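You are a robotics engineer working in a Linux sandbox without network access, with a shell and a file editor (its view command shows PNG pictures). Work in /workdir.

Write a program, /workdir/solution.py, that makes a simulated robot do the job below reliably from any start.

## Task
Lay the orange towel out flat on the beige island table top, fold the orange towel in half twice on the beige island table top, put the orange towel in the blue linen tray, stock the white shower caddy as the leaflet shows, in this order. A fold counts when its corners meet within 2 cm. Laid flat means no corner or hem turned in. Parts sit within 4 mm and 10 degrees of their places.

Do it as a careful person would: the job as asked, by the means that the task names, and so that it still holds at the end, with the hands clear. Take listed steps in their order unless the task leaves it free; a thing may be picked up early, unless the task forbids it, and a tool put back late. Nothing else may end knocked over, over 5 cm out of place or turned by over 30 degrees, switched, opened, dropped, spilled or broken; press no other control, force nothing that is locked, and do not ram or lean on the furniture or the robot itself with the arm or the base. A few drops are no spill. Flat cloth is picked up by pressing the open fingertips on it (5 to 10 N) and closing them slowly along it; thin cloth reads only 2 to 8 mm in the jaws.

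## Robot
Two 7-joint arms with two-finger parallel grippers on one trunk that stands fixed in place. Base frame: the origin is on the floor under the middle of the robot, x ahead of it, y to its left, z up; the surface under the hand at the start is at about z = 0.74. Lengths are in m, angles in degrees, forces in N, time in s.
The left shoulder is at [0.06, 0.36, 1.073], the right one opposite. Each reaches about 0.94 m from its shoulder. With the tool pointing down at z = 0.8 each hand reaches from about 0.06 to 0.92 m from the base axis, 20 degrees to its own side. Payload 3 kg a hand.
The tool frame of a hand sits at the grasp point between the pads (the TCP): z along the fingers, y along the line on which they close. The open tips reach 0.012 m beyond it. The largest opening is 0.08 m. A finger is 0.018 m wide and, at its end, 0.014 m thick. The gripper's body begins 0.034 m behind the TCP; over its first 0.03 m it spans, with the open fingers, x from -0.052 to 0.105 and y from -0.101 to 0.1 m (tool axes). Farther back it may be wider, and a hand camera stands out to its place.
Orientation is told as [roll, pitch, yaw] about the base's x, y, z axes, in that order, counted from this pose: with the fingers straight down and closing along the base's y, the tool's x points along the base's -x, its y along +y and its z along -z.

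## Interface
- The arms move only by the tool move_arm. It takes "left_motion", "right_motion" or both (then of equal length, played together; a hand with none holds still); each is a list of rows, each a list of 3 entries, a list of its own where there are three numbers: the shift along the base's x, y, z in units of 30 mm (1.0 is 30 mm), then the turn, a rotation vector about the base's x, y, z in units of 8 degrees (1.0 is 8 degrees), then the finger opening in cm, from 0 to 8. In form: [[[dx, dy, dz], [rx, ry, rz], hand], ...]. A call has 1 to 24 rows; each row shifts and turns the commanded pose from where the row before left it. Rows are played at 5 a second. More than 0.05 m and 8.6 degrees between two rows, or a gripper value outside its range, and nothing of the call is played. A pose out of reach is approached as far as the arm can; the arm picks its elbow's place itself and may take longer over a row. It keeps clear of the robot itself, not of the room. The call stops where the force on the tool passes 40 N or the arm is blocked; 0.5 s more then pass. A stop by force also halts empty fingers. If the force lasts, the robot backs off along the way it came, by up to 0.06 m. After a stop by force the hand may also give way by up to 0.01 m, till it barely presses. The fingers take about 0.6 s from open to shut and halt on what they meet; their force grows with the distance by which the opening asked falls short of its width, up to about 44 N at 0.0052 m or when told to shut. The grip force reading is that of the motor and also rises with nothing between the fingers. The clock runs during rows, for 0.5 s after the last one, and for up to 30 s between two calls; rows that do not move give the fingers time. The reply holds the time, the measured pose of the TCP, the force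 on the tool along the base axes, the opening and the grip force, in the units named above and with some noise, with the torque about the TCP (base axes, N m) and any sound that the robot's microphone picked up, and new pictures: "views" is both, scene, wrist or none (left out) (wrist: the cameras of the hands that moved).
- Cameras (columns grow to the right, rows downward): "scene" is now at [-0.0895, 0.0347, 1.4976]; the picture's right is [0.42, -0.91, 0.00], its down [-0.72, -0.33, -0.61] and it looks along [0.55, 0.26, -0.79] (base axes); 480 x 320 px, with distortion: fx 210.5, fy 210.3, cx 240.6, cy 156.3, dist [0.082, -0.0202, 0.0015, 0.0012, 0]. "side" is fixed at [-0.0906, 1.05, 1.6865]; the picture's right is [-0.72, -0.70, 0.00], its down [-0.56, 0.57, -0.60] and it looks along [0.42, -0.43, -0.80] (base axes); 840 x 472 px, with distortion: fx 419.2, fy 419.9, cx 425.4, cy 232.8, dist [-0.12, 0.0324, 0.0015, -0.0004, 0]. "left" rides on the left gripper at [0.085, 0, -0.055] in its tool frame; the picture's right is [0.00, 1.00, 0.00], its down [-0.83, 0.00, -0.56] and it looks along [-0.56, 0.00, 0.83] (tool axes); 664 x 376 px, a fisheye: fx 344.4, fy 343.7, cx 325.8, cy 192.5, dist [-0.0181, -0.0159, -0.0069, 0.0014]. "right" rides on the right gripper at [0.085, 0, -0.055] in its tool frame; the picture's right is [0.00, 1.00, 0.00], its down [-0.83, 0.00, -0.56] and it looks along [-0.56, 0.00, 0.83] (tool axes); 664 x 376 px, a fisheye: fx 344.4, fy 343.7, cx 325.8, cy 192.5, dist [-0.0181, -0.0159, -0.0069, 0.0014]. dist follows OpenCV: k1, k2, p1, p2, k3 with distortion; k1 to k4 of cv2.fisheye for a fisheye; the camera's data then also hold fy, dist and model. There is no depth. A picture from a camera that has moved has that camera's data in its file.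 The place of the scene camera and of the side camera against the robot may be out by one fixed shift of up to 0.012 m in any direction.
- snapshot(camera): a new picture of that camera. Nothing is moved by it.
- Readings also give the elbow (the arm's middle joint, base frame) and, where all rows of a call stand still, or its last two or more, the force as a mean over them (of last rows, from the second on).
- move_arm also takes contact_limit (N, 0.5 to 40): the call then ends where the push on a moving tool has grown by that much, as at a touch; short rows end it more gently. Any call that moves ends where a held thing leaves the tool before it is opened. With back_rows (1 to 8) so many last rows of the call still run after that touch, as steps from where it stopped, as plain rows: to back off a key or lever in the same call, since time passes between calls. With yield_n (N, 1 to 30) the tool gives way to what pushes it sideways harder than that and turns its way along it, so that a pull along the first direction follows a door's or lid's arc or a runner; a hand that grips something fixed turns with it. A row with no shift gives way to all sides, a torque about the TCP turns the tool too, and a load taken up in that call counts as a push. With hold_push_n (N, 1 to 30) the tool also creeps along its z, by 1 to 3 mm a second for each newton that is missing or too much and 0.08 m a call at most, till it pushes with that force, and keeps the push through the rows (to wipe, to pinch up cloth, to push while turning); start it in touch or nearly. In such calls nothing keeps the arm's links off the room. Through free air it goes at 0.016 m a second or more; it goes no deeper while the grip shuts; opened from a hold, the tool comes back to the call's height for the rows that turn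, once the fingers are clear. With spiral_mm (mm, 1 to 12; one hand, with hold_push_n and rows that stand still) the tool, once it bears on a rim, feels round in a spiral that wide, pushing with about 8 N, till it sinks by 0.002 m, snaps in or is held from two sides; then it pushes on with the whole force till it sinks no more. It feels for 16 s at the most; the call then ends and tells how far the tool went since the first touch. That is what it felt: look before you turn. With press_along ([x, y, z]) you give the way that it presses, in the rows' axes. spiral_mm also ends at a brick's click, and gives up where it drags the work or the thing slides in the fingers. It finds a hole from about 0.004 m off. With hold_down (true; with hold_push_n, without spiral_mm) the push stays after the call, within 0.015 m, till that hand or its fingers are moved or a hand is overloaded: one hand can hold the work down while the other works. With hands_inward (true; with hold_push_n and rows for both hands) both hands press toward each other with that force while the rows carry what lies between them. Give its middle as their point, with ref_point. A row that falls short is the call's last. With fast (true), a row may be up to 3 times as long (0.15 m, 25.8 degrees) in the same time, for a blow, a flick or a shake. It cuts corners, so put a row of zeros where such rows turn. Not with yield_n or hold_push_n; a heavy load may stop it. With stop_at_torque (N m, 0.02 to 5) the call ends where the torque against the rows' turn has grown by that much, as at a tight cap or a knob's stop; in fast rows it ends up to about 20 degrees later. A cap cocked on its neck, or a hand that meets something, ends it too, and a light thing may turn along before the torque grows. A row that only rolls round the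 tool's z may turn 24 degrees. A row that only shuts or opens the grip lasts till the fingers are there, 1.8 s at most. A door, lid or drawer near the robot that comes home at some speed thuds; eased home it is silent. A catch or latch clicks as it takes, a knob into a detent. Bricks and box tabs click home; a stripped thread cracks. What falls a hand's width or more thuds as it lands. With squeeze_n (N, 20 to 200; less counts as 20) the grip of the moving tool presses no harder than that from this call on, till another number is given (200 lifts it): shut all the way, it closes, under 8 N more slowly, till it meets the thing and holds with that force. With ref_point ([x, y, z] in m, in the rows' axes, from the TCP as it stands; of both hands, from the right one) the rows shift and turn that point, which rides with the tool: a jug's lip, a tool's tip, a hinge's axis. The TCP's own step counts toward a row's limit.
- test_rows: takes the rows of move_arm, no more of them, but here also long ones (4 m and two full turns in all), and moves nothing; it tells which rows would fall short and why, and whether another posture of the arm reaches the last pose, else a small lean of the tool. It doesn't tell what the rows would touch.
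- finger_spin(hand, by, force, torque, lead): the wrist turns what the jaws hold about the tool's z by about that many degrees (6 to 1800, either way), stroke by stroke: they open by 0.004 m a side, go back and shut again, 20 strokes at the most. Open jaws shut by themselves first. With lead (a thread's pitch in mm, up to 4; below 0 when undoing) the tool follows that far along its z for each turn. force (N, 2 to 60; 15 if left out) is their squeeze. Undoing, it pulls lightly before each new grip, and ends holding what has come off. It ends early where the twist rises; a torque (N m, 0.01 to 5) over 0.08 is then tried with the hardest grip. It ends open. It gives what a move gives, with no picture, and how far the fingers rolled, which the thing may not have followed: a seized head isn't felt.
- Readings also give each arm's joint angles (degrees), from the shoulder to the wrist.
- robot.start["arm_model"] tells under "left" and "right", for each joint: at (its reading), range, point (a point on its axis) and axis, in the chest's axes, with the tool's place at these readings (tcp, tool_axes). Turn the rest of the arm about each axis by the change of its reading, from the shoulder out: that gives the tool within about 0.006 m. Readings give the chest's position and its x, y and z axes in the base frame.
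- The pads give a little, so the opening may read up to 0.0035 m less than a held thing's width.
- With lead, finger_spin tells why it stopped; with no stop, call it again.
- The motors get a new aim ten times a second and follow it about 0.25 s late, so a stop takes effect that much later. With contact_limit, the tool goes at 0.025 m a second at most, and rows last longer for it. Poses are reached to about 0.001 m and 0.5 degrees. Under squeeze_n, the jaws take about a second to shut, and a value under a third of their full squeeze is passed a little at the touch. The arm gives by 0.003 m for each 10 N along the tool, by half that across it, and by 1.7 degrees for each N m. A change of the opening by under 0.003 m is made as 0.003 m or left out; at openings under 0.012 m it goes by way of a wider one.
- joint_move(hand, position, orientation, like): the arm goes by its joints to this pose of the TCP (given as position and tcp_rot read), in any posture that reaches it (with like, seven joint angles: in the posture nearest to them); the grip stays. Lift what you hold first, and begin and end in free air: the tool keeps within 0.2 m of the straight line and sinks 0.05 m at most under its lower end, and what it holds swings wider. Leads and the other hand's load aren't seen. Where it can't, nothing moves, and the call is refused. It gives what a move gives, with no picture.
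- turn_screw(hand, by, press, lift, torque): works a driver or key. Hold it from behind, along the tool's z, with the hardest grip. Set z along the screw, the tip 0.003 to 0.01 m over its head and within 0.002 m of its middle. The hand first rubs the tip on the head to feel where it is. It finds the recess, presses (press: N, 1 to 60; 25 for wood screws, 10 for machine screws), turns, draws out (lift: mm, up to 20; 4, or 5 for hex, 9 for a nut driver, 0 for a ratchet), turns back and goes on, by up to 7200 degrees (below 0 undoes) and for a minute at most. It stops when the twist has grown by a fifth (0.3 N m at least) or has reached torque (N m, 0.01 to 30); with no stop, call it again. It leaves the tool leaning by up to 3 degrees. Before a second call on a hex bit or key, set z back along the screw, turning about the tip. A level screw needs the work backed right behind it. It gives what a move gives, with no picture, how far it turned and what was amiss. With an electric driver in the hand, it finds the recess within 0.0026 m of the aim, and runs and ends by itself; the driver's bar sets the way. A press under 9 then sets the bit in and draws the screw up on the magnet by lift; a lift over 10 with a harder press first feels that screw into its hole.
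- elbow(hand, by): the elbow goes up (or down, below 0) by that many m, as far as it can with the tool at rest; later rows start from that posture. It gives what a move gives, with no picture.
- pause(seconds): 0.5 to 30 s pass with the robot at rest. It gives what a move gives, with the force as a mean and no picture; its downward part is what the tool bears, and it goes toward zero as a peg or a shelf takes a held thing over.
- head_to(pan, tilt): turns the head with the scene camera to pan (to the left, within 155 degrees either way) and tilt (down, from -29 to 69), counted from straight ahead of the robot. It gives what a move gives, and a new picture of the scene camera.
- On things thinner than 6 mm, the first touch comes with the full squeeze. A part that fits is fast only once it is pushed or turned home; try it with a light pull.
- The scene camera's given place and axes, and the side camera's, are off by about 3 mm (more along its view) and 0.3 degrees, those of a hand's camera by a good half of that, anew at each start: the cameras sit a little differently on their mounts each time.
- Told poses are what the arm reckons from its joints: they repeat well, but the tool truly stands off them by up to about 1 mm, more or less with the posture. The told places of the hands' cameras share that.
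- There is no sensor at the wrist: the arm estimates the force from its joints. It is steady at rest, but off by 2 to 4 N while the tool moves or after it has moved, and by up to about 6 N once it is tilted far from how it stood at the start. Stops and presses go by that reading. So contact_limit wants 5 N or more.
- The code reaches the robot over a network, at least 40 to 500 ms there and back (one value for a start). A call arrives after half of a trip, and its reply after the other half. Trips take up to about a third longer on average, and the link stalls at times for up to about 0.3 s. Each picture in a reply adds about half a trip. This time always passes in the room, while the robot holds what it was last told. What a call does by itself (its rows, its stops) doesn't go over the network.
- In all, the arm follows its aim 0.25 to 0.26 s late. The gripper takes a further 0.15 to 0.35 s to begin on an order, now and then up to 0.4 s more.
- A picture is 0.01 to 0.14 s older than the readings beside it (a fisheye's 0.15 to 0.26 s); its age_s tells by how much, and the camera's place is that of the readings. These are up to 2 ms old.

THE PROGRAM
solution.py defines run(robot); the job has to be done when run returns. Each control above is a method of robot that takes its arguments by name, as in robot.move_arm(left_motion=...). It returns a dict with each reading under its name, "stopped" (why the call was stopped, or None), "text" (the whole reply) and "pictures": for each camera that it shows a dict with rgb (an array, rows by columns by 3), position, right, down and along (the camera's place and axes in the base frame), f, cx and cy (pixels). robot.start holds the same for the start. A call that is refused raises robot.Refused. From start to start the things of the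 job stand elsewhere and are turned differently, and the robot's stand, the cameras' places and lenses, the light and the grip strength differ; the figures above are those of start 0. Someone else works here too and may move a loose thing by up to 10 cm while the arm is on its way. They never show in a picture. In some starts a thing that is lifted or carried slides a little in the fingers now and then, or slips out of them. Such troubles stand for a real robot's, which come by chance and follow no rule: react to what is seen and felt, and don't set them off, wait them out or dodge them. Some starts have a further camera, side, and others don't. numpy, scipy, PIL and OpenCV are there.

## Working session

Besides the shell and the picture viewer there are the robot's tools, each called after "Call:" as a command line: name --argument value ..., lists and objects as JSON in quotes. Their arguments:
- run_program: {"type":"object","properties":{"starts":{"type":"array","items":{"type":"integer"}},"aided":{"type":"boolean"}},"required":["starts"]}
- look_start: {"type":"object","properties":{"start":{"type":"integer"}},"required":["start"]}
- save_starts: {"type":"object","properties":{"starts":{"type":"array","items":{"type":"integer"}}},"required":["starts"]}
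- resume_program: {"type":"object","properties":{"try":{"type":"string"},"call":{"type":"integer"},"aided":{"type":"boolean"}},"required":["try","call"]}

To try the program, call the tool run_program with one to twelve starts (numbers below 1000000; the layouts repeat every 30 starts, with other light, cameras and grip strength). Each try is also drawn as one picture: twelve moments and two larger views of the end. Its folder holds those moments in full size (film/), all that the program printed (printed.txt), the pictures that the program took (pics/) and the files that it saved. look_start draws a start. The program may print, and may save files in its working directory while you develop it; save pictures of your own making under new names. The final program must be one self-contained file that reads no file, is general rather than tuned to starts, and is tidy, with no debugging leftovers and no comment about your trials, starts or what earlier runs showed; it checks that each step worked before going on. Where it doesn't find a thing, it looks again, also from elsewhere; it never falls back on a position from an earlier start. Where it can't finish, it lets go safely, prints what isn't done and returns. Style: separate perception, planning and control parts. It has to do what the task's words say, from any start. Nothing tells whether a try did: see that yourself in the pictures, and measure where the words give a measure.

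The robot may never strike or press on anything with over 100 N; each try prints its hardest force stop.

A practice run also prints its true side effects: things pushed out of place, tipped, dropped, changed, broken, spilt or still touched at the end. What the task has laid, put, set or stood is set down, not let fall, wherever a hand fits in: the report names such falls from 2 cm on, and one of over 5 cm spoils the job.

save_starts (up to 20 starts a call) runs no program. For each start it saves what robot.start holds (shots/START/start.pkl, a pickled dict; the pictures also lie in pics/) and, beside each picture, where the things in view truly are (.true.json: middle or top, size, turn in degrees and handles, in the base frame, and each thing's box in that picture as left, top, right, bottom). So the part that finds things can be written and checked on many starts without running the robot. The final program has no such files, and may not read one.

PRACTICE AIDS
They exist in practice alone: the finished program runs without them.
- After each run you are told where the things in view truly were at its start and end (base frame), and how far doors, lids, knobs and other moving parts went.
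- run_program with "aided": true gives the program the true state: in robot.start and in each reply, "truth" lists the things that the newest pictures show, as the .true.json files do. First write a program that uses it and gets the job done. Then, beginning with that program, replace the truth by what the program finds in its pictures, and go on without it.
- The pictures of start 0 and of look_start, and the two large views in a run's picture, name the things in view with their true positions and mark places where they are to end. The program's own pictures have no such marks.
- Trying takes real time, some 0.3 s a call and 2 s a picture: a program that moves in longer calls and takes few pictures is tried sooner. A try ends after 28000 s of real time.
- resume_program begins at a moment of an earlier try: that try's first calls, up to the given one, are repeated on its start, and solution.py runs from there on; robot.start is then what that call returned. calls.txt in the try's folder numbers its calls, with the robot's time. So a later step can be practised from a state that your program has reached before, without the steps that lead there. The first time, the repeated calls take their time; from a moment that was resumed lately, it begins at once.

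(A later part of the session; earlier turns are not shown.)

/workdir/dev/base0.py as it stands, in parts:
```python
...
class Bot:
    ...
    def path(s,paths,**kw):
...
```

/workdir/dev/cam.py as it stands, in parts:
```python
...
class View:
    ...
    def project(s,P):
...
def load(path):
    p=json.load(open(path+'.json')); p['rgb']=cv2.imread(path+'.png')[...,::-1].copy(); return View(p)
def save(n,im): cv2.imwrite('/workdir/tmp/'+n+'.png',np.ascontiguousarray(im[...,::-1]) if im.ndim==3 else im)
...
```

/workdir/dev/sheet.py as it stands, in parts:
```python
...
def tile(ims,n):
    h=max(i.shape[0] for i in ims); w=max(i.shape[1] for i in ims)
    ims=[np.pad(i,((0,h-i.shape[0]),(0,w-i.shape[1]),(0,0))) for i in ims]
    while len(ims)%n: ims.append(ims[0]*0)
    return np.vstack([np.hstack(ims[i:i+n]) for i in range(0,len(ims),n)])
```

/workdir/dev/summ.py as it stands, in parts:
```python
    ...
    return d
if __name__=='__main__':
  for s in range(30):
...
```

Call:
run_program --starts '[100,30,35,38,48,49,52,53,56,57,58,42]' --aided true

```text
start 100: the program ran to its end; ended at 73 s after 61 calls; force stops 0; side effects: none; picture: runs/029_start100/film.png
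truly, at the start (base frame, m): orange towel middle [0.625, 0.305, 0.763], its own corners [[0.616, 0.27, 0.742], [0.743, 0.206, 0.752], [0.735, 0.25, 0.773], [0.498, 0.318, 0.743]], 24% lying open; beige island table top top [0.774, 0.435, 0.74], turned -90.0 degrees; blue linen tray top [0.59, -0.035, 0.744], turned -90.0 degrees; green shampoo bottle middle [0.628, 0.509, 0.797], turned 13.0 degrees; blue shower gel bottle middle [0.527, 0.764, 0.797], turned 76.0 degrees; orange lotion bottle middle [0.475, 0.615, 0.797], turned 151.0 degrees; purple deodorant bottle middle [0.535, 0.553, 0.787], turned 34.0 degrees; pink soap bar middle [0.451, 0.717, 0.773], turned -15.0 degrees; yellow nail brush middle [0.427, 0.548, 0.773], turned -139.0 degrees; blue linen tray middle [0.59, -0.035, 0.757], turned -90.0 degrees; shower stock board middle [0.575, 0.635, 0.745], turned -90.0 degrees
truly, at the end (base frame, m): orange towel middle [0.625, 0.305, 0.763], its own corners [[0.616, 0.27, 0.742], [0.743, 0.206, 0.752], [0.735, 0.25, 0.773], [0.498, 0.318, 0.743]], 24% lying open; beige island table top top [0.774, 0.435, 0.74], turned -90.0 degrees; blue linen tray top [0.59, -0.035, 0.744], turned -90.0 degrees; green shampoo bottle middle [0.628, 0.509, 0.797], turned 13.0 degrees; blue shower gel bottle middle [0.527, 0.764, 0.797], turned 76.0 degrees; orange lotion bottle middle [0.475, 0.615, 0.797], turned 151.0 degrees; purple deodorant bottle middle [0.535, 0.553, 0.787], turned 34.0 degrees; pink soap bar middle [0.451, 0.717, 0.773], turned -15.0 degrees; yellow nail brush middle [0.427, 0.548, 0.773], turned -139.0 degrees; blue linen tray middle [0.59, -0.035, 0.757], turned -90.0 degrees; shower stock board middle [0.575, 0.635, 0.745], turned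 -90.0 degrees; white shower caddy middle [0.661, 0.65, 0.767], turned -90.0 degrees

start 30: the program ran to its end; ended at 63 s after 57 calls; force stops 0; side effects: none; picture: runs/029_start30/film.png
truly, at the start (base frame, m): orange towel middle [0.525, 0.354, 0.763], its own corners [[0.516, 0.32, 0.742], [0.643, 0.255, 0.752], [0.636, 0.3, 0.773], [0.398, 0.368, 0.743]], 24% lying open; beige island table top top [0.674, 0.485, 0.74], turned -90.0 degrees; blue linen tray top [0.49, 0.015, 0.744], turned -90.0 degrees; green shampoo bottle middle [0.498, 0.566, 0.797], turned -45.0 degrees; blue shower gel bottle middle [0.416, 0.884, 0.757], turned -179.0 degrees; orange lotion bottle middle [0.384, 0.648, 0.797], turned -7.0 degrees; purple deodorant bottle middle [0.331, 0.735, 0.787], turned 111.0 degrees; pink soap bar middle [0.354, 0.837, 0.769], turned -70.0 degrees; yellow nail brush middle [0.326, 0.61, 0.773], turned -104.0 degrees; blue linen tray middle [0.49, 0.015, 0.757], turned -90.0 degrees; shower stock board middle [0.475, 0.685, 0.745], turned -90.0 degrees; white shower caddy middle [0.561, 0.7, 0.767], turned -90.0 degrees
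truly, at the end (base frame, m): orange towel middle [0.525, 0.354, 0.763], its own corners [[0.516, 0.32, 0.742], [0.643, 0.255, 0.752], [0.636, 0.3, 0.773], [0.398, 0.368, 0.743]], 24% lying open; beige island table top top [0.674, 0.485, 0.74], turned -90.0 degrees; blue linen tray top [0.49, 0.015, 0.744], turned -90.0 degrees; green shampoo bottle middle [0.498, 0.566, 0.797], turned -45.0 degrees; blue shower gel bottle middle [0.416, 0.884, 0.757], turned -179.0 degrees; orange lotion bottle middle [0.384, 0.648, 0.797], turned -7.0 degrees; purple deodorant bottle middle [0.331, 0.735, 0.787], turned 111.0 degrees; pink soap bar middle [0.354, 0.837, 0.769], turned -70.0 degrees; yellow nail brush middle [0.326, 0.61, 0.773], turned -104.0 degrees; shower stock board middle [0.475, 0.685, 0.745], turned -90.0 degrees; white shower caddy middle [0.561, 0.7, 0.767], turned -90.0 degrees; teal work t-shirt middle [0.711, 0.944, 0.786], its own corners (two of the hem, then the upper outer ends) [[0.754, 1.042, 0.742], [0.735, 1.01, 0.741], [0.671, 1.04, 0.77], [0.686, 1.04, 0.744]], the middle of its top edge [0.689, 0.885, 0.819], 12% lying open; bathroom cleaner spray middle [0.563, 1.222, 0.99], turned 172.0 degrees; blue linen tray middle [0.49, 0.015, 0.757], turned -90.0 degrees; sanitiser spray middle [0.692, 1.231, 0.99], turned 175.0 degrees

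start 35: the program ran to its end; ended at 60 s after 57 calls; force stops 0; side effects: none; picture: runs/029_start35/film.png
truly, at the start (base frame, m): orange towel middle [0.575, 0.354, 0.763], its own corners [[0.566, 0.32, 0.742], [0.693, 0.255, 0.752], [0.686, 0.3, 0.773], [0.448, 0.368, 0.743]], 24% lying open; beige island table top top [0.724, 0.485, 0.74], turned -90.0 degrees; blue linen tray top [0.54, 0.015, 0.744], turned -90.0 degrees; green shampoo bottle middle [0.489, 0.88, 0.758], turned 2.0 degrees; blue shower gel bottle middle [0.496, 0.739, 0.797], turned 13.0 degrees; orange lotion bottle middle [0.417, 0.559, 0.797], turned -155.0 degrees; purple deodorant bottle middle [0.531, 0.516, 0.755], turned 169.0 degrees; pink soap bar middle [0.359, 0.707, 0.77], turned -170.0 degrees; yellow nail brush middle [0.526, 0.667, 0.773], turned 112.0 degrees; blue linen tray middle [0.54, 0.015, 0.757], turned -90.0 degrees; shower stock board middle [0.525, 0.685, 0.745], turned -90.0 degrees; white shower caddy middle [0.611, 0.7, 0.767], turned -90.0 degrees
truly, at the end (base frame, m): orange towel middle [0.575, 0.354, 0.763], its own corners [[0.566, 0.32, 0.742], [0.693, 0.255, 0.752], [0.686, 0.3, 0.773], [0.448, 0.368, 0.743]], 24% lying open; beige island table top top [0.724, 0.485, 0.74], turned -90.0 degrees; blue linen tray top [0.54, 0.015, 0.744], turned -90.0 degrees; green shampoo bottle middle [0.489, 0.88, 0.758], turned 2.0 degrees; blue shower gel bottle middle [0.496, 0.739, 0.797], turned 13.0 degrees; orange lotion bottle middle [0.417, 0.559, 0.797], turned -155.0 degrees; purple deodorant bottle middle [0.531, 0.516, 0.755], turned 169.0 degrees; pink soap bar middle [0.359, 0.707, 0.77], turned -170.0 degrees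; yellow nail brush middle [0.526, 0.667, 0.773], turned 112.0 degrees; shower stock board middle [0.525, 0.685, 0.745], turned -90.0 degrees; white shower caddy middle [0.611, 0.7, 0.767], turned -90.0 degrees; teal work t-shirt middle [0.761, 0.944, 0.786], its own corners (two of the hem, then the upper outer ends) [[0.804, 1.042, 0.742], [0.785, 1.01, 0.741], [0.721, 1.04, 0.77], [0.736, 1.04, 0.744]], the middle of its top edge [0.739, 0.885, 0.819], 12% lying open; blue linen tray middle [0.54, 0.015, 0.757], turned -90.0 degrees

start 38: the program ran to its end; ended at 62 s after 57 calls; force stops 0; side effects: none; picture: runs/029_start38/film.png
truly, at the start (base frame, m): orange towel middle [0.575, 0.305, 0.763], its own corners [[0.566, 0.27, 0.742], [0.693, 0.206, 0.752], [0.685, 0.25, 0.773], [0.448, 0.318, 0.743]], 24% lying open; beige island table top top [0.724, 0.435, 0.74], turned -90.0 degrees; blue linen tray top [0.54, -0.035, 0.744], turned -90.0 degrees; green shampoo bottle middle [0.47, 0.517, 0.797], turned 19.0 degrees; blue shower gel bottle middle [0.456, 0.828, 0.757], turned 180.0 degrees; orange lotion bottle middle [0.502, 0.681, 0.797], turned 180.0 degrees; purple deodorant bottle middle [0.383, 0.558, 0.787], turned -50.0 degrees; pink soap bar middle [0.337, 0.742, 0.751], turned -108.0 degrees; yellow nail brush middle [0.427, 0.649, 0.773], turned -3.0 degrees; shower stock board middle [0.525, 0.635, 0.745], turned -90.0 degrees; white shower caddy middle [0.611, 0.65, 0.767], turned -90.0 degrees; blue linen tray middle [0.54, -0.035, 0.757], turned -90.0 degrees
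truly, at the end (base frame, m): orange towel middle [0.575, 0.305, 0.763], its own corners [[0.566, 0.27, 0.742], [0.693, 0.206, 0.752], [0.685, 0.25, 0.773], [0.448, 0.318, 0.743]], 24% lying open; beige island table top top [0.724, 0.435, 0.74], turned -90.0 degrees; blue linen tray top [0.54, -0.035, 0.744], turned -90.0 degrees; green shampoo bottle middle [0.47, 0.517, 0.797], turned 19.0 degrees; blue shower gel bottle middle [0.456, 0.828, 0.757], turned 180.0 degrees; orange lotion bottle middle [0.502, 0.681, 0.797], turned 180.0 degrees; purple deodorant bottle middle [0.383, 0.558, 0.787], turned -50.0 degrees; pink soap bar middle [0.337, 0.742, 0.751], turned -108.0 degrees; yellow nail brush middle [0.427, 0.649, 0.773], turned -3.0 degrees; shower stock board middle [0.525, 0.635, 0.745], turned -90.0 degrees; white shower caddy middle [0.611, 0.65, 0.767], turned -90.0 degrees; teal work t-shirt middle [0.761, 0.894, 0.786], its own corners (two of the hem, then the upper outer ends) [[0.804, 0.993, 0.742], [0.785, 0.96, 0.741], [0.721, 0.991, 0.77], [0.735, 0.99, 0.744]], the middle of its top edge [0.739, 0.835, 0.819], 12% lying open; bathroom cleaner spray middle [0.612, 1.172, 0.99], turned 172.0 degrees; blue linen tray middle [0.54, -0.035, 0.757], turned -90.0 degrees

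start 48: the program ran to its end; ended at 54 s after 54 calls; force stops 0; side effects: none; picture: runs/029_start48/film.png
truly, at the start (base frame, m): orange towel middle [0.575, 0.305, 0.763], its own corners [[0.566, 0.27, 0.742], [0.693, 0.206, 0.752], [0.685, 0.25, 0.773], [0.448, 0.318, 0.743]], 24% lying open; beige island table top top [0.724, 0.435, 0.74], turned -90.0 degrees; blue linen tray top [0.54, -0.035, 0.744], turned -90.0 degrees; green shampoo bottle middle [0.493, 0.507, 0.797], turned -105.0 degrees; blue shower gel bottle middle [0.421, 0.631, 0.797], turned -79.0 degrees; orange lotion bottle middle [0.484, 0.601, 0.797], turned 26.0 degrees; purple deodorant bottle middle [0.38, 0.556, 0.787], turned 13.0 degrees; pink soap bar middle [0.377, 0.696, 0.773], turned -47.0 degrees; yellow nail brush middle [0.398, 0.805, 0.75], turned 46.0 degrees; blue linen tray middle [0.54, -0.035, 0.757], turned -90.0 degrees; shower stock board middle [0.525, 0.635, 0.745], turned -90.0 degrees; white shower caddy middle [0.611, 0.65, 0.767], turned -90.0 degrees
truly, at the end (base frame, m): orange towel middle [0.575, 0.305, 0.763], its own corners [[0.566, 0.27, 0.742], [0.693, 0.206, 0.752], [0.685, 0.25, 0.773], [0.448, 0.318, 0.743]], 24% lying open; beige island table top top [0.724, 0.435, 0.74], turned -90.0 degrees; blue linen tray top [0.54, -0.035, 0.744], turned -90.0 degrees; green shampoo bottle middle [0.493, 0.507, 0.797], turned -105.0 degrees; blue shower gel bottle middle [0.421, 0.631, 0.797], turned -79.0 degrees; orange lotion bottle middle [0.484, 0.601, 0.797], turned 26.0 degrees; purple deodorant bottle middle [0.38, 0.556, 0.787], turned 13.0 degrees; pink soap bar middle [0.377, 0.696, 0.773], turned -47.0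 degrees; yellow nail brush middle [0.398, 0.805, 0.75], turned 46.0 degrees; shower stock board middle [0.525, 0.635, 0.745], turned -90.0 degrees; white shower caddy middle [0.611, 0.65, 0.767], turned -90.0 degrees; blue linen tray middle [0.54, -0.035, 0.757], turned -90.0 degrees; teal work t-shirt middle [0.761, 0.894, 0.786], its own corners (two of the hem, then the upper outer ends) [[0.804, 0.993, 0.742], [0.785, 0.96, 0.741], [0.721, 0.991, 0.77], [0.735, 0.99, 0.744]], the middle of its top edge [0.739, 0.835, 0.819], 12% lying open

start 49: the program ran to its end; ended at 71 s after 57 calls; force stops 0; side effects: none; picture: runs/029_start49/film.png
truly, at the start (base frame, m): orange towel middle [0.525, 0.355, 0.763], its own corners [[0.516, 0.32, 0.742], [0.643, 0.256, 0.752], [0.635, 0.3, 0.773], [0.398, 0.368, 0.743]], 24% lying open; beige island table top top [0.674, 0.485, 0.74], turned -90.0 degrees; blue linen tray top [0.49, 0.015, 0.744], turned -90.0 degrees; green shampoo bottle middle [0.475, 0.614, 0.797], turned -62.0 degrees; blue shower gel bottle middle [0.463, 0.886, 0.757], turned 0.0 degrees; orange lotion bottle middle [0.344, 0.76, 0.797], turned -110.0 degrees; purple deodorant bottle middle [0.495, 0.518, 0.755], turned -180.0 degrees; pink soap bar middle [0.384, 0.591, 0.773], turned -101.0 degrees; yellow nail brush middle [0.306, 0.6, 0.769], turned 3.0 degrees; blue linen tray middle [0.49, 0.015, 0.757], turned -90.0 degrees; shower stock board middle [0.475, 0.685, 0.745], turned -90.0 degrees; white shower caddy middle [0.561, 0.7, 0.767], turned -90.0 degrees
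truly, at the end (base frame, m): orange towel middle [0.525, 0.355, 0.763], its own corners [[0.516, 0.32, 0.742], [0.643, 0.256, 0.752], [0.635, 0.3, 0.773], [0.398, 0.368, 0.743]], 24% lying open; beige island table top top [0.674, 0.485, 0.74], turned -90.0 degrees; blue linen tray top [0.49, 0.015, 0.744], turned -90.0 degrees; green shampoo bottle middle [0.475, 0.614, 0.797], turned -62.0 degrees; blue shower gel bottle middle [0.463, 0.886, 0.757], turned 0.0 degrees; orange lotion bottle middle [0.344, 0.76, 0.797], turned -110.0 degrees; purple deodorant bottle middle [0.495, 0.518, 0.755], turned -180.0 degrees; pink soap bar middle [0.384, 0.591, 0.773], turned -101.0 degrees; yellow nail brush middle [0.306, 0.6, 0.769], turned 3.0 degrees; white shower caddy middle [0.561, 0.7, 0.767], turned -90.0 degrees; shower stock board middle [0.475, 0.685, 0.745], turned -90.0 degrees; teal work t-shirt middle [0.711, 0.944, 0.786], its own corners (two of the hem, then the upper outer ends) [[0.754, 1.043, 0.742], [0.735, 1.01, 0.741], [0.671, 1.041, 0.77], [0.685, 1.04, 0.744]], the middle of its top edge [0.689, 0.885, 0.819], 12% lying open; bathroom cleaner spray middle [0.562, 1.222, 0.99], turned 172.0 degrees; blue linen tray middle [0.49, 0.015, 0.757], turned -90.0 degrees; sanitiser spray middle [0.692, 1.231, 0.99], turned 175.0 degrees; floor cleaner spray middle [0.556, 1.317, 0.99], turned 175.0 degrees

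start 52: the program ran to its end; ended at 59 s after 54 calls; force stops 0; side effects: none; picture: runs/029_start52/film.png
truly, at the start (base frame, m): orange towel middle [0.675, 0.005, 0.763], its own corners [[0.666, -0.03, 0.742], [0.793, -0.094, 0.752], [0.786, -0.05, 0.773], [0.548, 0.018, 0.743]], 24% lying open; beige island table top top [0.824, 0.135, 0.74], turned -90.0 degrees; blue linen tray top [0.64, -0.335, 0.744], turned -90.0 degrees; green shampoo bottle middle [0.639, 0.207, 0.797], turned -10.0 degrees; blue shower gel bottle middle [0.543, 0.457, 0.797], turned -114.0 degrees; orange lotion bottle middle [0.568, 0.338, 0.797], turned -61.0 degrees; purple deodorant bottle middle [0.621, 0.361, 0.787], turned 174.0 degrees; pink soap bar middle [0.462, 0.471, 0.77], turned 148.0 degrees; yellow nail brush middle [0.504, 0.281, 0.773], turned -173.0 degrees; shower stock board middle [0.625, 0.335, 0.745], turned -90.0 degrees; white shower caddy middle [0.711, 0.35, 0.767], turned -90.0 degrees; blue linen tray middle [0.64, -0.335, 0.757], turned -90.0 degrees
truly, at the end (base frame, m): orange towel middle [0.675, 0.005, 0.763], its own corners [[0.666, -0.03, 0.742], [0.793, -0.094, 0.752], [0.786, -0.05, 0.773], [0.548, 0.018, 0.743]], 24% lying open; beige island table top top [0.824, 0.135, 0.74], turned -90.0 degrees; blue linen tray top [0.64, -0.335, 0.744], turned -90.0 degrees; green shampoo bottle middle [0.639, 0.207, 0.797], turned -10.0 degrees; blue shower gel bottle middle [0.543, 0.457, 0.797], turned -114.0 degrees; orange lotion bottle middle [0.568, 0.338, 0.797], turned -61.0 degrees; purple deodorant bottle middle [0.621, 0.361, 0.787], turned 174.0 degrees; pink soap bar middle [0.462, 0.471, 0.77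], turned 148.0 degrees; yellow nail brush middle [0.504, 0.281, 0.773], turned -173.0 degrees; shower stock board middle [0.625, 0.335, 0.745], turned -90.0 degrees; white shower caddy middle [0.711, 0.35, 0.767], turned -90.0 degrees; teal work t-shirt middle [0.861, 0.594, 0.786], its own corners (two of the hem, then the upper outer ends) [[0.904, 0.693, 0.742], [0.885, 0.661, 0.741], [0.821, 0.691, 0.77], [0.835, 0.69, 0.744]], the middle of its top edge [0.839, 0.535, 0.819], 12% lying open; blue linen tray middle [0.64, -0.335, 0.757], turned -90.0 degrees
truly, parts that move: bathroom cleaner trigger turns from 0 (shut) to 20 (open) degrees: -0 at the start, -0 to -0 on the way, -0 at the end

start 53: the program ran to its end; ended at 61 s after 57 calls; force stops 0; side effects: none; picture: runs/029_start53/film.png
truly, at the start (base frame, m): orange towel middle [0.625, 0.304, 0.763], its own corners [[0.616, 0.27, 0.742], [0.743, 0.205, 0.752], [0.736, 0.25, 0.773], [0.498, 0.318, 0.743]], 24% lying open; beige island table top top [0.774, 0.435, 0.74], turned -90.0 degrees; blue linen tray top [0.59, -0.035, 0.744], turned -90.0 degrees; green shampoo bottle middle [0.444, 0.447, 0.758], turned 0.0 degrees; blue shower gel bottle middle [0.55, 0.696, 0.797], turned 58.0 degrees; orange lotion bottle middle [0.455, 0.684, 0.797], turned -27.0 degrees; purple deodorant bottle middle [0.452, 0.62, 0.787], turned -118.0 degrees; pink soap bar middle [0.518, 0.794, 0.751], turned 7.0 degrees; yellow nail brush middle [0.437, 0.753, 0.773], turned 157.0 degrees; shower stock board middle [0.575, 0.635, 0.745], turned -90.0 degrees; white shower caddy middle [0.661, 0.65, 0.767], turned -90.0 degrees; blue linen tray middle [0.59, -0.035, 0.757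], turned -90.0 degrees
truly, at the end (base frame, m): orange towel middle [0.625, 0.304, 0.763], its own corners [[0.616, 0.27, 0.742], [0.743, 0.205, 0.752], [0.736, 0.25, 0.773], [0.498, 0.318, 0.743]], 24% lying open; beige island table top top [0.774, 0.435, 0.74], turned -90.0 degrees; blue linen tray top [0.59, -0.035, 0.744], turned -90.0 degrees; green shampoo bottle middle [0.444, 0.447, 0.758], turned 0.0 degrees; blue shower gel bottle middle [0.55, 0.696, 0.797], turned 58.0 degrees; orange lotion bottle middle [0.455, 0.684, 0.797], turned -27.0 degrees; purple deodorant bottle middle [0.452, 0.62, 0.787], turned -118.0 degrees; pink soap bar middle [0.518, 0.794, 0.751], turned 7.0 degrees; yellow nail brush middle [0.437, 0.753, 0.773], turned 157.0 degrees; shower stock board middle [0.575, 0.635, 0.745], turned -90.0 degrees; white shower caddy middle [0.661, 0.65, 0.767], turned -90.0 degrees; teal work t-shirt middle [0.811, 0.894, 0.786], its own corners (two of the hem, then the upper outer ends) [[0.854, 0.992, 0.742], [0.835, 0.96, 0.741], [0.771, 0.99, 0.77], [0.786, 0.99, 0.744]], the middle of its top edge [0.789, 0.835, 0.819], 12% lying open; blue linen tray middle [0.59, -0.035, 0.757], turned -90.0 degrees

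start 56: the program ran to its end; ended at 65 s after 54 calls; force stops 0; side effects: none; picture: runs/029_start56/film.png
truly, at the start (base frame, m): orange towel middle [0.675, 0.004, 0.763], its own corners [[0.666, -0.03, 0.742], [0.793, -0.095, 0.752], [0.786, -0.05, 0.773], [0.548, 0.018, 0.743]], 24% lying open; beige island table top top [0.824, 0.135, 0.74], turned -90.0 degrees; blue linen tray top [0.64, -0.335, 0.744], turned -90.0 degrees; green shampoo bottle middle [0.597, 0.319, 0.797], turned -9.0 degrees; blue shower gel bottle middle [0.48, 0.341, 0.797], turned 5.0 degrees; orange lotion bottle middle [0.484, 0.286, 0.797], turned 70.0 degrees; purple deodorant bottle middle [0.541, 0.358, 0.787], turned 77.0 degrees; pink soap bar middle [0.605, 0.395, 0.773], turned 67.0 degrees; yellow nail brush middle [0.484, 0.171, 0.75], turned 173.0 degrees; blue linen tray middle [0.64, -0.335, 0.757], turned -90.0 degrees; shower stock board middle [0.625, 0.335, 0.745], turned -90.0 degrees; white shower caddy middle [0.711, 0.35, 0.767], turned -90.0 degrees
truly, at the end (base frame, m): orange towel middle [0.675, 0.004, 0.763], its own corners [[0.666, -0.03, 0.742], [0.793, -0.095, 0.752], [0.786, -0.05, 0.773], [0.548, 0.018, 0.743]], 24% lying open; beige island table top top [0.824, 0.135, 0.74], turned -90.0 degrees; blue linen tray top [0.64, -0.335, 0.744], turned -90.0 degrees; green shampoo bottle middle [0.597, 0.319, 0.797], turned -9.0 degrees; blue shower gel bottle middle [0.48, 0.341, 0.797], turned 5.0 degrees; orange lotion bottle middle [0.484, 0.286, 0.797], turned 70.0 degrees; purple deodorant bottle middle [0.541, 0.358, 0.787], turned 77.0 degrees; pink soap bar middle [0.605, 0.395, 0.773], turned 67.0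 degrees; yellow nail brush middle [0.484, 0.171, 0.75], turned 173.0 degrees; shower stock board middle [0.625, 0.335, 0.745], turned -90.0 degrees; white shower caddy middle [0.711, 0.35, 0.767], turned -90.0 degrees; blue linen tray middle [0.64, -0.335, 0.757], turned -90.0 degrees
truly, parts that move: bathroom cleaner trigger turns from 0 (shut) to 20 (open) degrees: -0 at the start, -0 to -0 on the way, -0 at the end

start 57: the program ran to its end; ended at 72 s after 54 calls; force stops 0; side effects: none; picture: runs/029_start57/film.png
truly, at the start (base frame, m): orange towel middle [0.675, 0.005, 0.763], its own corners [[0.666, -0.03, 0.742], [0.793, -0.094, 0.752], [0.786, -0.05, 0.773], [0.548, 0.018, 0.743]], 24% lying open; beige island table top top [0.824, 0.135, 0.74], turned -90.0 degrees; blue linen tray top [0.64, -0.335, 0.744], turned -90.0 degrees; green shampoo bottle middle [0.62, 0.229, 0.797], turned -59.0 degrees; blue shower gel bottle middle [0.565, 0.411, 0.797], turned -61.0 degrees; orange lotion bottle middle [0.596, 0.311, 0.797], turned 179.0 degrees; purple deodorant bottle middle [0.504, 0.21, 0.787], turned 96.0 degrees; pink soap bar middle [0.622, 0.488, 0.769], turned 65.0 degrees; yellow nail brush middle [0.437, 0.312, 0.75], turned 53.0 degrees; shower stock board middle [0.625, 0.335, 0.745], turned -90.0 degrees; white shower caddy middle [0.711, 0.35, 0.767], turned -90.0 degrees; blue linen tray middle [0.64, -0.335, 0.757], turned -90.0 degrees; teal work t-shirt middle [0.861, 0.594, 0.786], its own corners (two of the hem, then the upper outer ends) [[0.904, 0.693, 0.742], [0.885, 0.661, 0.741], [0.821, 0.691, 0.77], [0.835, 0.69, 0.744]], the middle of its top edge [0.839, 0.535, 0.819], 12%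 lying open
truly, at the end (base frame, m): orange towel middle [0.675, 0.005, 0.763], its own corners [[0.666, -0.03, 0.742], [0.793, -0.094, 0.752], [0.786, -0.05, 0.773], [0.548, 0.018, 0.743]], 24% lying open; beige island table top top [0.824, 0.135, 0.74], turned -90.0 degrees; blue linen tray top [0.64, -0.335, 0.744], turned -90.0 degrees; green shampoo bottle middle [0.62, 0.229, 0.797], turned -59.0 degrees; blue shower gel bottle middle [0.565, 0.411, 0.797], turned -61.0 degrees; orange lotion bottle middle [0.596, 0.311, 0.797], turned 179.0 degrees; purple deodorant bottle middle [0.504, 0.21, 0.787], turned 96.0 degrees; pink soap bar middle [0.622, 0.488, 0.769], turned 65.0 degrees; yellow nail brush middle [0.437, 0.312, 0.75], turned 53.0 degrees; shower stock board middle [0.625, 0.335, 0.745], turned -90.0 degrees; white shower caddy middle [0.711, 0.35, 0.767], turned -90.0 degrees; teal work t-shirt middle [0.861, 0.594, 0.786], its own corners (two of the hem, then the upper outer ends) [[0.904, 0.693, 0.742], [0.885, 0.661, 0.741], [0.821, 0.691, 0.77], [0.835, 0.69, 0.744]], the middle of its top edge [0.839, 0.535, 0.819], 12% lying open; blue linen tray middle [0.64, -0.335, 0.757], turned -90.0 degrees

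start 58: the program ran to its end; ended at 72 s after 54 calls; force stops 0; side effects: none; picture: runs/029_start58/film.png
truly, at the start (base frame, m): orange towel middle [0.525, 0.354, 0.763], its own corners [[0.516, 0.32, 0.742], [0.643, 0.255, 0.752], [0.636, 0.3, 0.773], [0.398, 0.368, 0.743]], 24% lying open; beige island table top top [0.674, 0.485, 0.74], turned -90.0 degrees; blue linen tray top [0.49, 0.015, 0.744], turned -90.0 degrees; green shampoo bottle middle [0.471, 0.567, 0.797], turned 38.0 degrees; blue shower gel bottle middle [0.476, 0.771, 0.797], turned 171.0 degrees; orange lotion bottle middle [0.412, 0.67, 0.797], turned 135.0 degrees; purple deodorant bottle middle [0.395, 0.511, 0.755], turned -177.0 degrees; pink soap bar middle [0.38, 0.806, 0.773], turned 174.0 degrees; yellow nail brush middle [0.309, 0.732, 0.77], turned 6.0 degrees; blue linen tray middle [0.49, 0.015, 0.757], turned -90.0 degrees; shower stock board middle [0.475, 0.685, 0.745], turned -90.0 degrees; white shower caddy middle [0.561, 0.7, 0.767], turned -90.0 degrees
truly, at the end (base frame, m): orange towel middle [0.525, 0.354, 0.763], its own corners [[0.516, 0.32, 0.742], [0.643, 0.255, 0.752], [0.636, 0.3, 0.773], [0.398, 0.368, 0.743]], 24% lying open; beige island table top top [0.674, 0.485, 0.74], turned -90.0 degrees; blue linen tray top [0.49, 0.015, 0.744], turned -90.0 degrees; green shampoo bottle middle [0.471, 0.567, 0.797], turned 38.0 degrees; blue shower gel bottle middle [0.476, 0.771, 0.797], turned 171.0 degrees; orange lotion bottle middle [0.412, 0.67, 0.797], turned 135.0 degrees; purple deodorant bottle middle [0.395, 0.511, 0.755], turned -177.0 degrees; pink soap bar middle [0.38, 0.806, 0.773], turned 174.0 degrees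; yellow nail brush middle [0.309, 0.732, 0.77], turned 6.0 degrees; white shower caddy middle [0.561, 0.7, 0.767], turned -90.0 degrees; shower stock board middle [0.475, 0.685, 0.745], turned -90.0 degrees; teal work t-shirt middle [0.711, 0.944, 0.786], its own corners (two of the hem, then the upper outer ends) [[0.754, 1.042, 0.742], [0.735, 1.01, 0.741], [0.671, 1.04, 0.77], [0.686, 1.04, 0.744]], the middle of its top edge [0.689, 0.885, 0.819], 12% lying open; blue linen tray middle [0.49, 0.015, 0.757], turned -90.0 degrees

start 42: the program ran to its end; ended at 64 s after 54 calls; force stops 0; side effects: none; picture: runs/029_start42/film.png
truly, at the start (base frame, m): orange towel middle [0.525, 0.354, 0.763], its own corners [[0.516, 0.32, 0.742], [0.643, 0.255, 0.752], [0.636, 0.3, 0.773], [0.398, 0.368, 0.743]], 24% lying open; beige island table top top [0.674, 0.485, 0.74], turned -90.0 degrees; blue linen tray top [0.49, 0.015, 0.744], turned -90.0 degrees; green shampoo bottle middle [0.463, 0.575, 0.797], turned 26.0 degrees; blue shower gel bottle middle [0.407, 0.805, 0.797], turned 135.0 degrees; orange lotion bottle middle [0.409, 0.719, 0.797], turned 89.0 degrees; purple deodorant bottle middle [0.47, 0.665, 0.787], turned -30.0 degrees; pink soap bar middle [0.288, 0.803, 0.751], turned 86.0 degrees; yellow nail brush middle [0.352, 0.594, 0.773], turned -143.0 degrees; blue linen tray middle [0.49, 0.015, 0.757], turned -90.0 degrees; shower stock board middle [0.475, 0.685, 0.745], turned -90.0 degrees; white shower caddy middle [0.561, 0.7, 0.767], turned -90.0 degrees
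truly, at the end (base frame, m): orange towel middle [0.525, 0.354, 0.763], its own corners [[0.516, 0.32, 0.742], [0.643, 0.255, 0.752], [0.636, 0.3, 0.773], [0.398, 0.368, 0.743]], 24% lying open; beige island table top top [0.674, 0.485, 0.74], turned -90.0 degrees; blue linen tray top [0.49, 0.015, 0.744], turned -90.0 degrees; green shampoo bottle middle [0.463, 0.575, 0.797], turned 26.0 degrees; blue shower gel bottle middle [0.407, 0.805, 0.797], turned 135.0 degrees; orange lotion bottle middle [0.409, 0.719, 0.797], turned 89.0 degrees; purple deodorant bottle middle [0.47, 0.665, 0.787], turned -30.0 degrees; pink soap bar middle [0.288, 0.803, 0.751], turned 86.0 degrees; yellow nail brush middle [0.352, 0.594, 0.773], turned -143.0 degrees; shower stock board middle [0.475, 0.685, 0.745], turned -90.0 degrees; white shower caddy middle [0.561, 0.7, 0.767], turned -90.0 degrees; teal work t-shirt middle [0.711, 0.944, 0.786], its own corners (two of the hem, then the upper outer ends) [[0.754, 1.042, 0.742], [0.735, 1.01, 0.741], [0.671, 1.04, 0.77], [0.686, 1.04, 0.744]], the middle of its top edge [0.689, 0.885, 0.819], 12% lying open; blue linen tray middle [0.49, 0.015, 0.757], turned -90.0 degrees; bathroom cleaner spray middle [0.563, 1.222, 0.99], turned 172.0 degrees
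```

```bash
cd /workdir; tail -8 runs/029_start100/log.txt | cut -c1-900; cat > dev/v1.py <<'E'
import sys; sys.path.insert(0,'/workdir/dev')
from sheet import *
def P(f): return View(next(iter(pickle.load(open(f,'rb'))['pictures'].values())))
ims=[]
for a in sys.argv[2:]:
    s,t=a.split(':'); f=glob.glob(f'/workdir/runs/029_start{s}/snap*_{t}.pkl')[0]; ims.append(P(f).rgb[::-1,::-1])
save('a',tile(ims,int(sys.argv[1])))
E
python dev/v1.py 3 100:hand0 100:hand90 100:caddy1 30:survey0 30:survey1 30:blu0 30:yel0 48:yel0 38:pin0
```

```text
   gre0 [[0.616, 0.27, 0.742], [0.743, 0.206, 0.752], [0.735, 0.25, 0.773], [0.498, 0.318, 0.743]] 0.24 0.806
   blu0 [[0.616, 0.27, 0.742], [0.743, 0.206, 0.752], [0.735, 0.25, 0.773], [0.498, 0.318, 0.743]] 0.24 0.806
   hand0 [[0.616, 0.27, 0.742], [0.743, 0.206, 0.752], [0.735, 0.25, 0.773], [0.498, 0.318, 0.743]] 0.24 0.806
[hand0] t=67 real=109 left: p=[0.4994, 0.3295, 1.0003] r=[0.4, 0.3, 0.2] F=[-0.9, 0.6, -1.2] o=0.08 g=0.0 j=[-5.0, -12.9, 9.0, 144.1, 2.2, 49.0, 2.5] right: p=[0.4996, 0.1201, 0.9795] r=[-0.1, -50.0, 90.2] F=[0.1, 0.1, -0.5] o=0.08 g=0.1 j=[19.3, 17.9, 26.7, 119.2, 75.4, 27.7, -112.4]
   hand90 [[0.616, 0.27, 0.742], [0.743, 0.206, 0.752], [0.735, 0.25, 0.773], [0.498, 0.318, 0.743]] 0.24 0.806
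[hand90] t=72 real=115 left: p=[0.4996, 0.3297, 1.0005] r=[-0.1, 0.1, -90.1] F=[-1.4, -1.1, -0.4] o=0.022 g=0.1 j=[5.0, -12.8, -1.1, 144.1, -0.4, 48.8, -85.9] right: p=[0.4995, 0.1202, 0.9796] r=[0.0, -50.0, 90.1] F=[0.0, 0.3, -0.5] o=0.08 g=0.1 j=[19.3, 17.9, 26.6, 119.2, 75.3, 27.7, -112.2]
{'stopped': None, 'text': 'left hand would fall short: row 2, 3 (row 2: the arm is stretched; short by 0.235 m and 0.0 degrees; another posture of the arm reaches the last pose)', 'left hand would fall short': 'row 2, 3 (row 2: the arm is stretched; short by 0.235 m and 0.0 degrees; another posture of the arm reaches the last pose)', 'truth': [{'name': 'orange towel', 'centre': [0.625, 0.305, 0.763], 'corners': [[0.498, 0.318, 0.743], [0.743, 0.206, 0.752], [0.709, 0.36, 0.776], [0.48, 0.354, 0.766]], 'top_z': 0.806, 'own_corners': [[0.616, 0.27, 0.742], [0.743, 0.206, 0.752], [0.735, 0.25, 0.773], [0.498, 0.318, 0.743]], 'lies_open': 0.24}, {'name': 'beige island table top', 'top': [0.774, 0.435, 0.74], 'size': [1.19, 0.778], 'yaw': -90.0}, {'name': 'blue linen tray', 'top': [0.59, -0.035, 0.744], 'size': [0.214, 0.324], 'yaw': -90.0}, {'name': 'green shampoo bottle', 'centre': [0.628, 
{'stopped': None, 'text': 'every row is in reach', 'every row is in reach': '', 'truth': [{'name': 'orange towel', 'centre': [0.625, 0.305, 0.763], 'corners': [[0.498, 0.318, 0.743], [0.743, 0.206, 0.752], [0.709, 0.36, 0.776], [0.48, 0.354, 0.766]], 'top_z': 0.806, 'own_corners': [[0.616, 0.27, 0.742], [0.743, 0.206, 0.752], [0.735, 0.25, 0.773], [0.498, 0.318, 0.743]], 'lies_open': 0.24}, {'name': 'beige island table top', 'top': [0.774, 0.435, 0.74], 'size': [1.19, 0.778], 'yaw': -90.0}, {'name': 'blue linen tray', 'top': [0.59, -0.035, 0.744], 'size': [0.214, 0.324], 'yaw': -90.0}, {'name': 'green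 shampoo bottle', 'centre': [0.628, 0.509, 0.797], 'size': [0.035, 0.035, 0.095], 'yaw': 13.0, 'tilt': 0, 'foot_top_z': [0.75, 0.845]}, {'name': 'blue shower gel bottle', 'centre': [0.527, 0.764, 0.797], 'size': [0.035, 0.035, 0.095], 'yaw': 76.0, 'tilt': 0, 'foot_top_z': [0.75, 0.845]}, {'n
```

View /workdir/tmp/a.png

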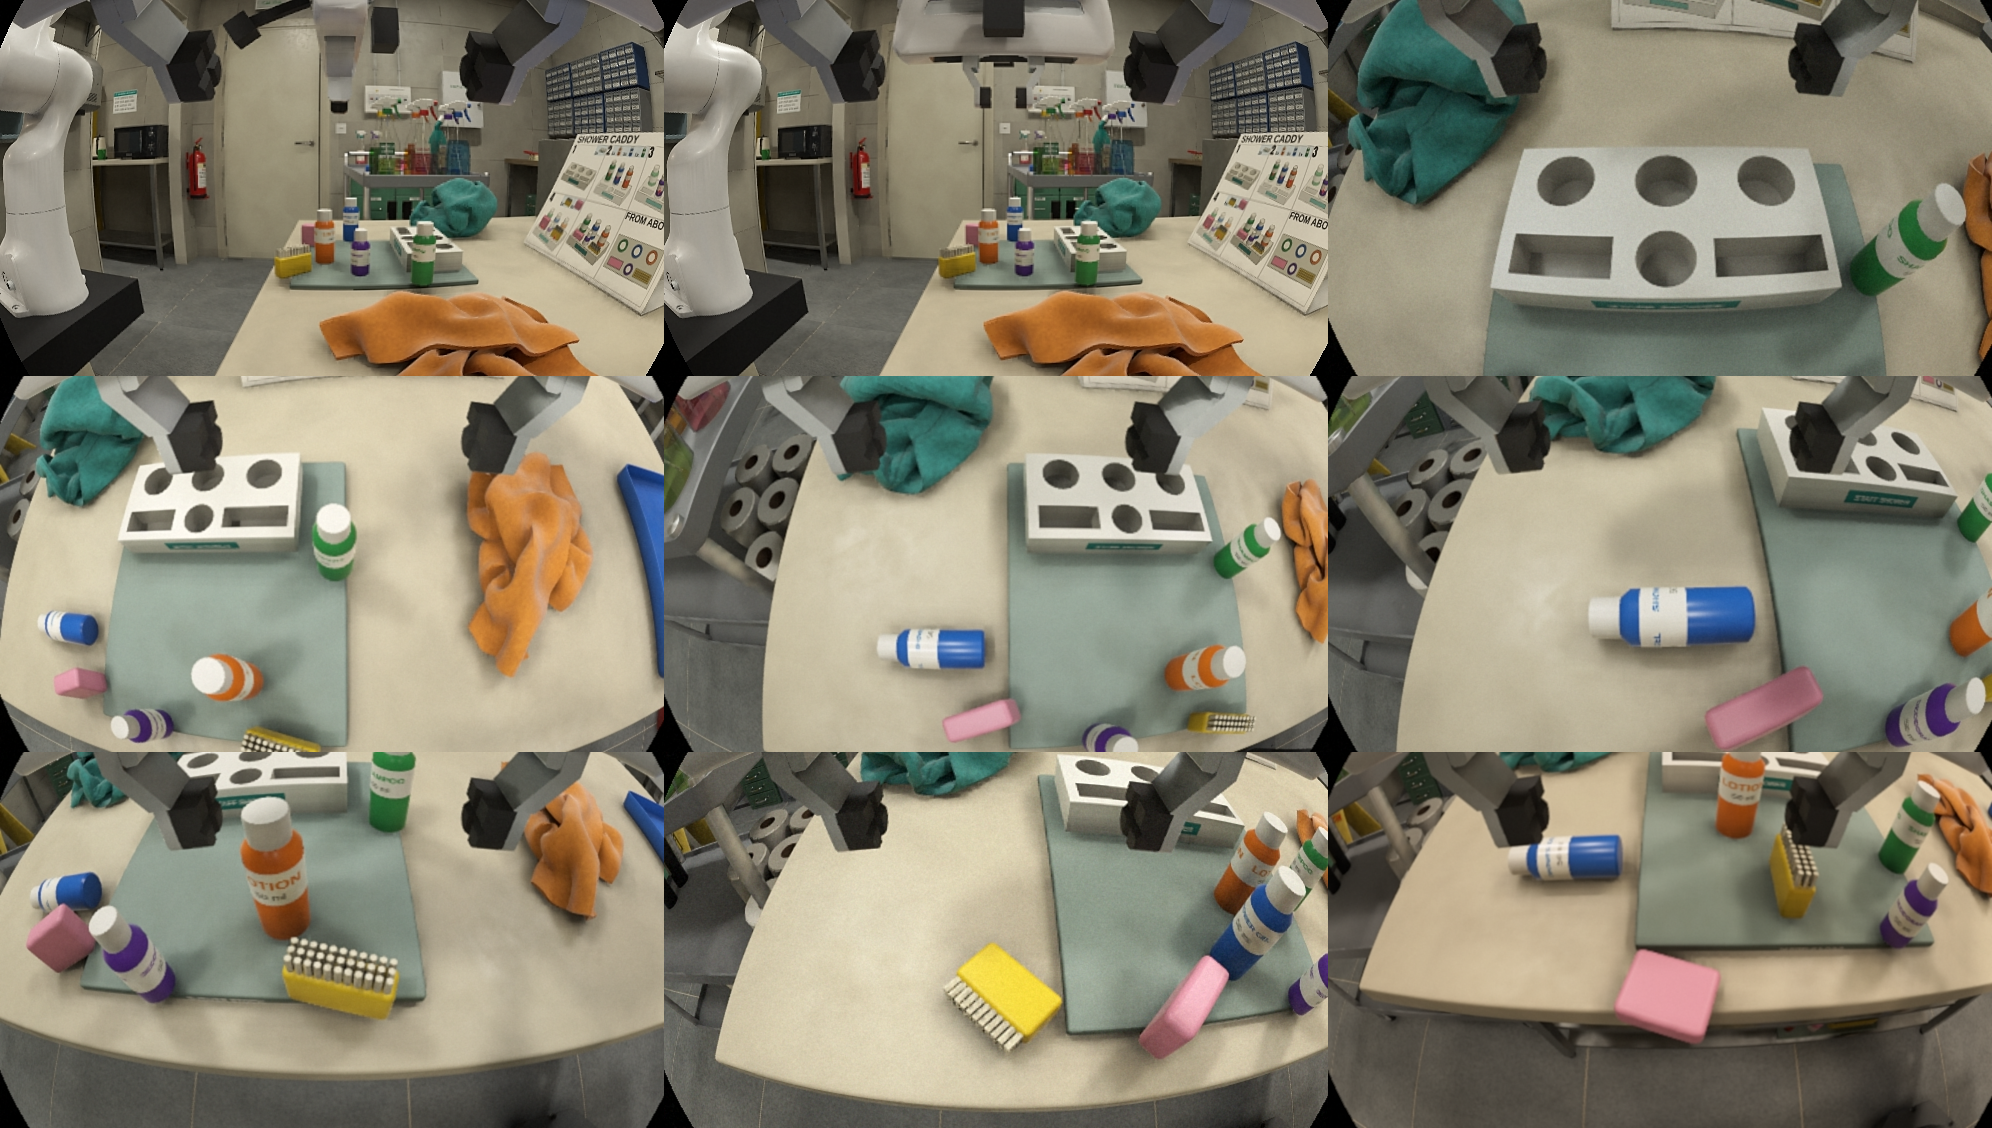

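```bash
cd /workdir; cat > dev/v2.py <<'E'
import sys; sys.path.insert(0,'/workdir/dev')
from sheet import *
def G(s,t):
    r=pickle.load(open(glob.glob(f'/workdir/runs/029_start{s}/snap*_{t}.pkl')[0],'rb')); return View(next(iter(r['pictures'].values()))),{t['name']:t for t in r['truth'] if 'centre' in t}
def plane(v,o,ax,ay,w,h,res=0.00025):
    U,V=np.meshgrid(np.arange(-w,w,res),np.arange(h[1],h[0],-res)); P=np.array(o)+U[...,None]*np.array(ax)+V[...,None]*np.array(ay)
    uv=v.project(P).astype(np.float32); im=cv2.remap(v.rgb,uv[...,0],uv[...,1],cv2.INTER_CUBIC)
    for a in np.arange(-0.2,0.2,0.01):
        c=int(round((a+w)/res)); r=int(round((h[1]-a)/res))
        cv2.putText(im,f'{a*1000:.0f}',(c-10,10),0,0.35,(255,0,0)); cv2.putText(im,f'{a*1000:.0f}',(0,r+4),0,0.35,(255,0,0))
        for b in np.arange(-0.2,0.2,0.01): cv2.drawMarker(im,(c,int(round((h[1]-b)/res))),(255,0,0),0,3)
    return im
if __name__=='__main__':
    ims=[]
    v,_=G(100,'hand0'); ims.append(plane(v,[0.4994,0.3295,1.0003],[1,0,0],[0,0,1],0.115,(-0.02,0.085)))
    v,_=G(100,'hand90'); ims.append(plane(v,[0.4996,0.3297,1.0005],[1,0,0],[0,0,1],0.115,(-0.02,0.085)))
    row=[]
    v,T=G(30,'blu0'); row.append(plane(v,T['blue shower gel bottle']['centre'],[0,1,0],[-1,0,0],0.0575,(-0.04,0.04)))
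    v,T=G(58,'pur0'); row.append(plane(v,T['purple deodorant bottle']['centre'],[0,1,0],[-1,0,0],0.0575,(-0.04,0.04)))
    ims.append(np.hstack(row)); row=[]
    v,T=G(56,'yel0'); t=T['yellow nail brush']; a=np.radians(t['yaw']); row.append(plane(v,np.array(t['centre'])+[0,0,0.008],[np.cos(a),np.sin(a),0],[-np.sin(a),np.cos(a),0],0.0575,(-0.04,0.04)))
    v,T=G(53,'pin0'); t=T['pink soap bar']; a=np.radians(t['yaw']); row.append(plane(v,np.array(t['centre'])+[0,0,0.008],[np.cos(a),np.sin(a),0],[-np.sin(a),np.cos(a),0],0.0575,(-0.04,0.04)))
    ims.append(np.hstack(row))
    v,T=G(100,'caddy1'); ims.append(plane(v,np.array(T['white shower caddy']['centre'])+[0,0,0.017],[0,-1,0],[1,0,0],0.115,(-0.06,0.06)))
    v,T=G(30,'caddy3'); ims.append(plane(v,np.array(T['white shower caddy']['centre'])+[0,0,0.017],[0,-1,0],[1,0,0],0.115,(-0.06,0.06)))
    save('a',tile(ims,2))
E
python dev/v2.py
```

```text
(no output)
```

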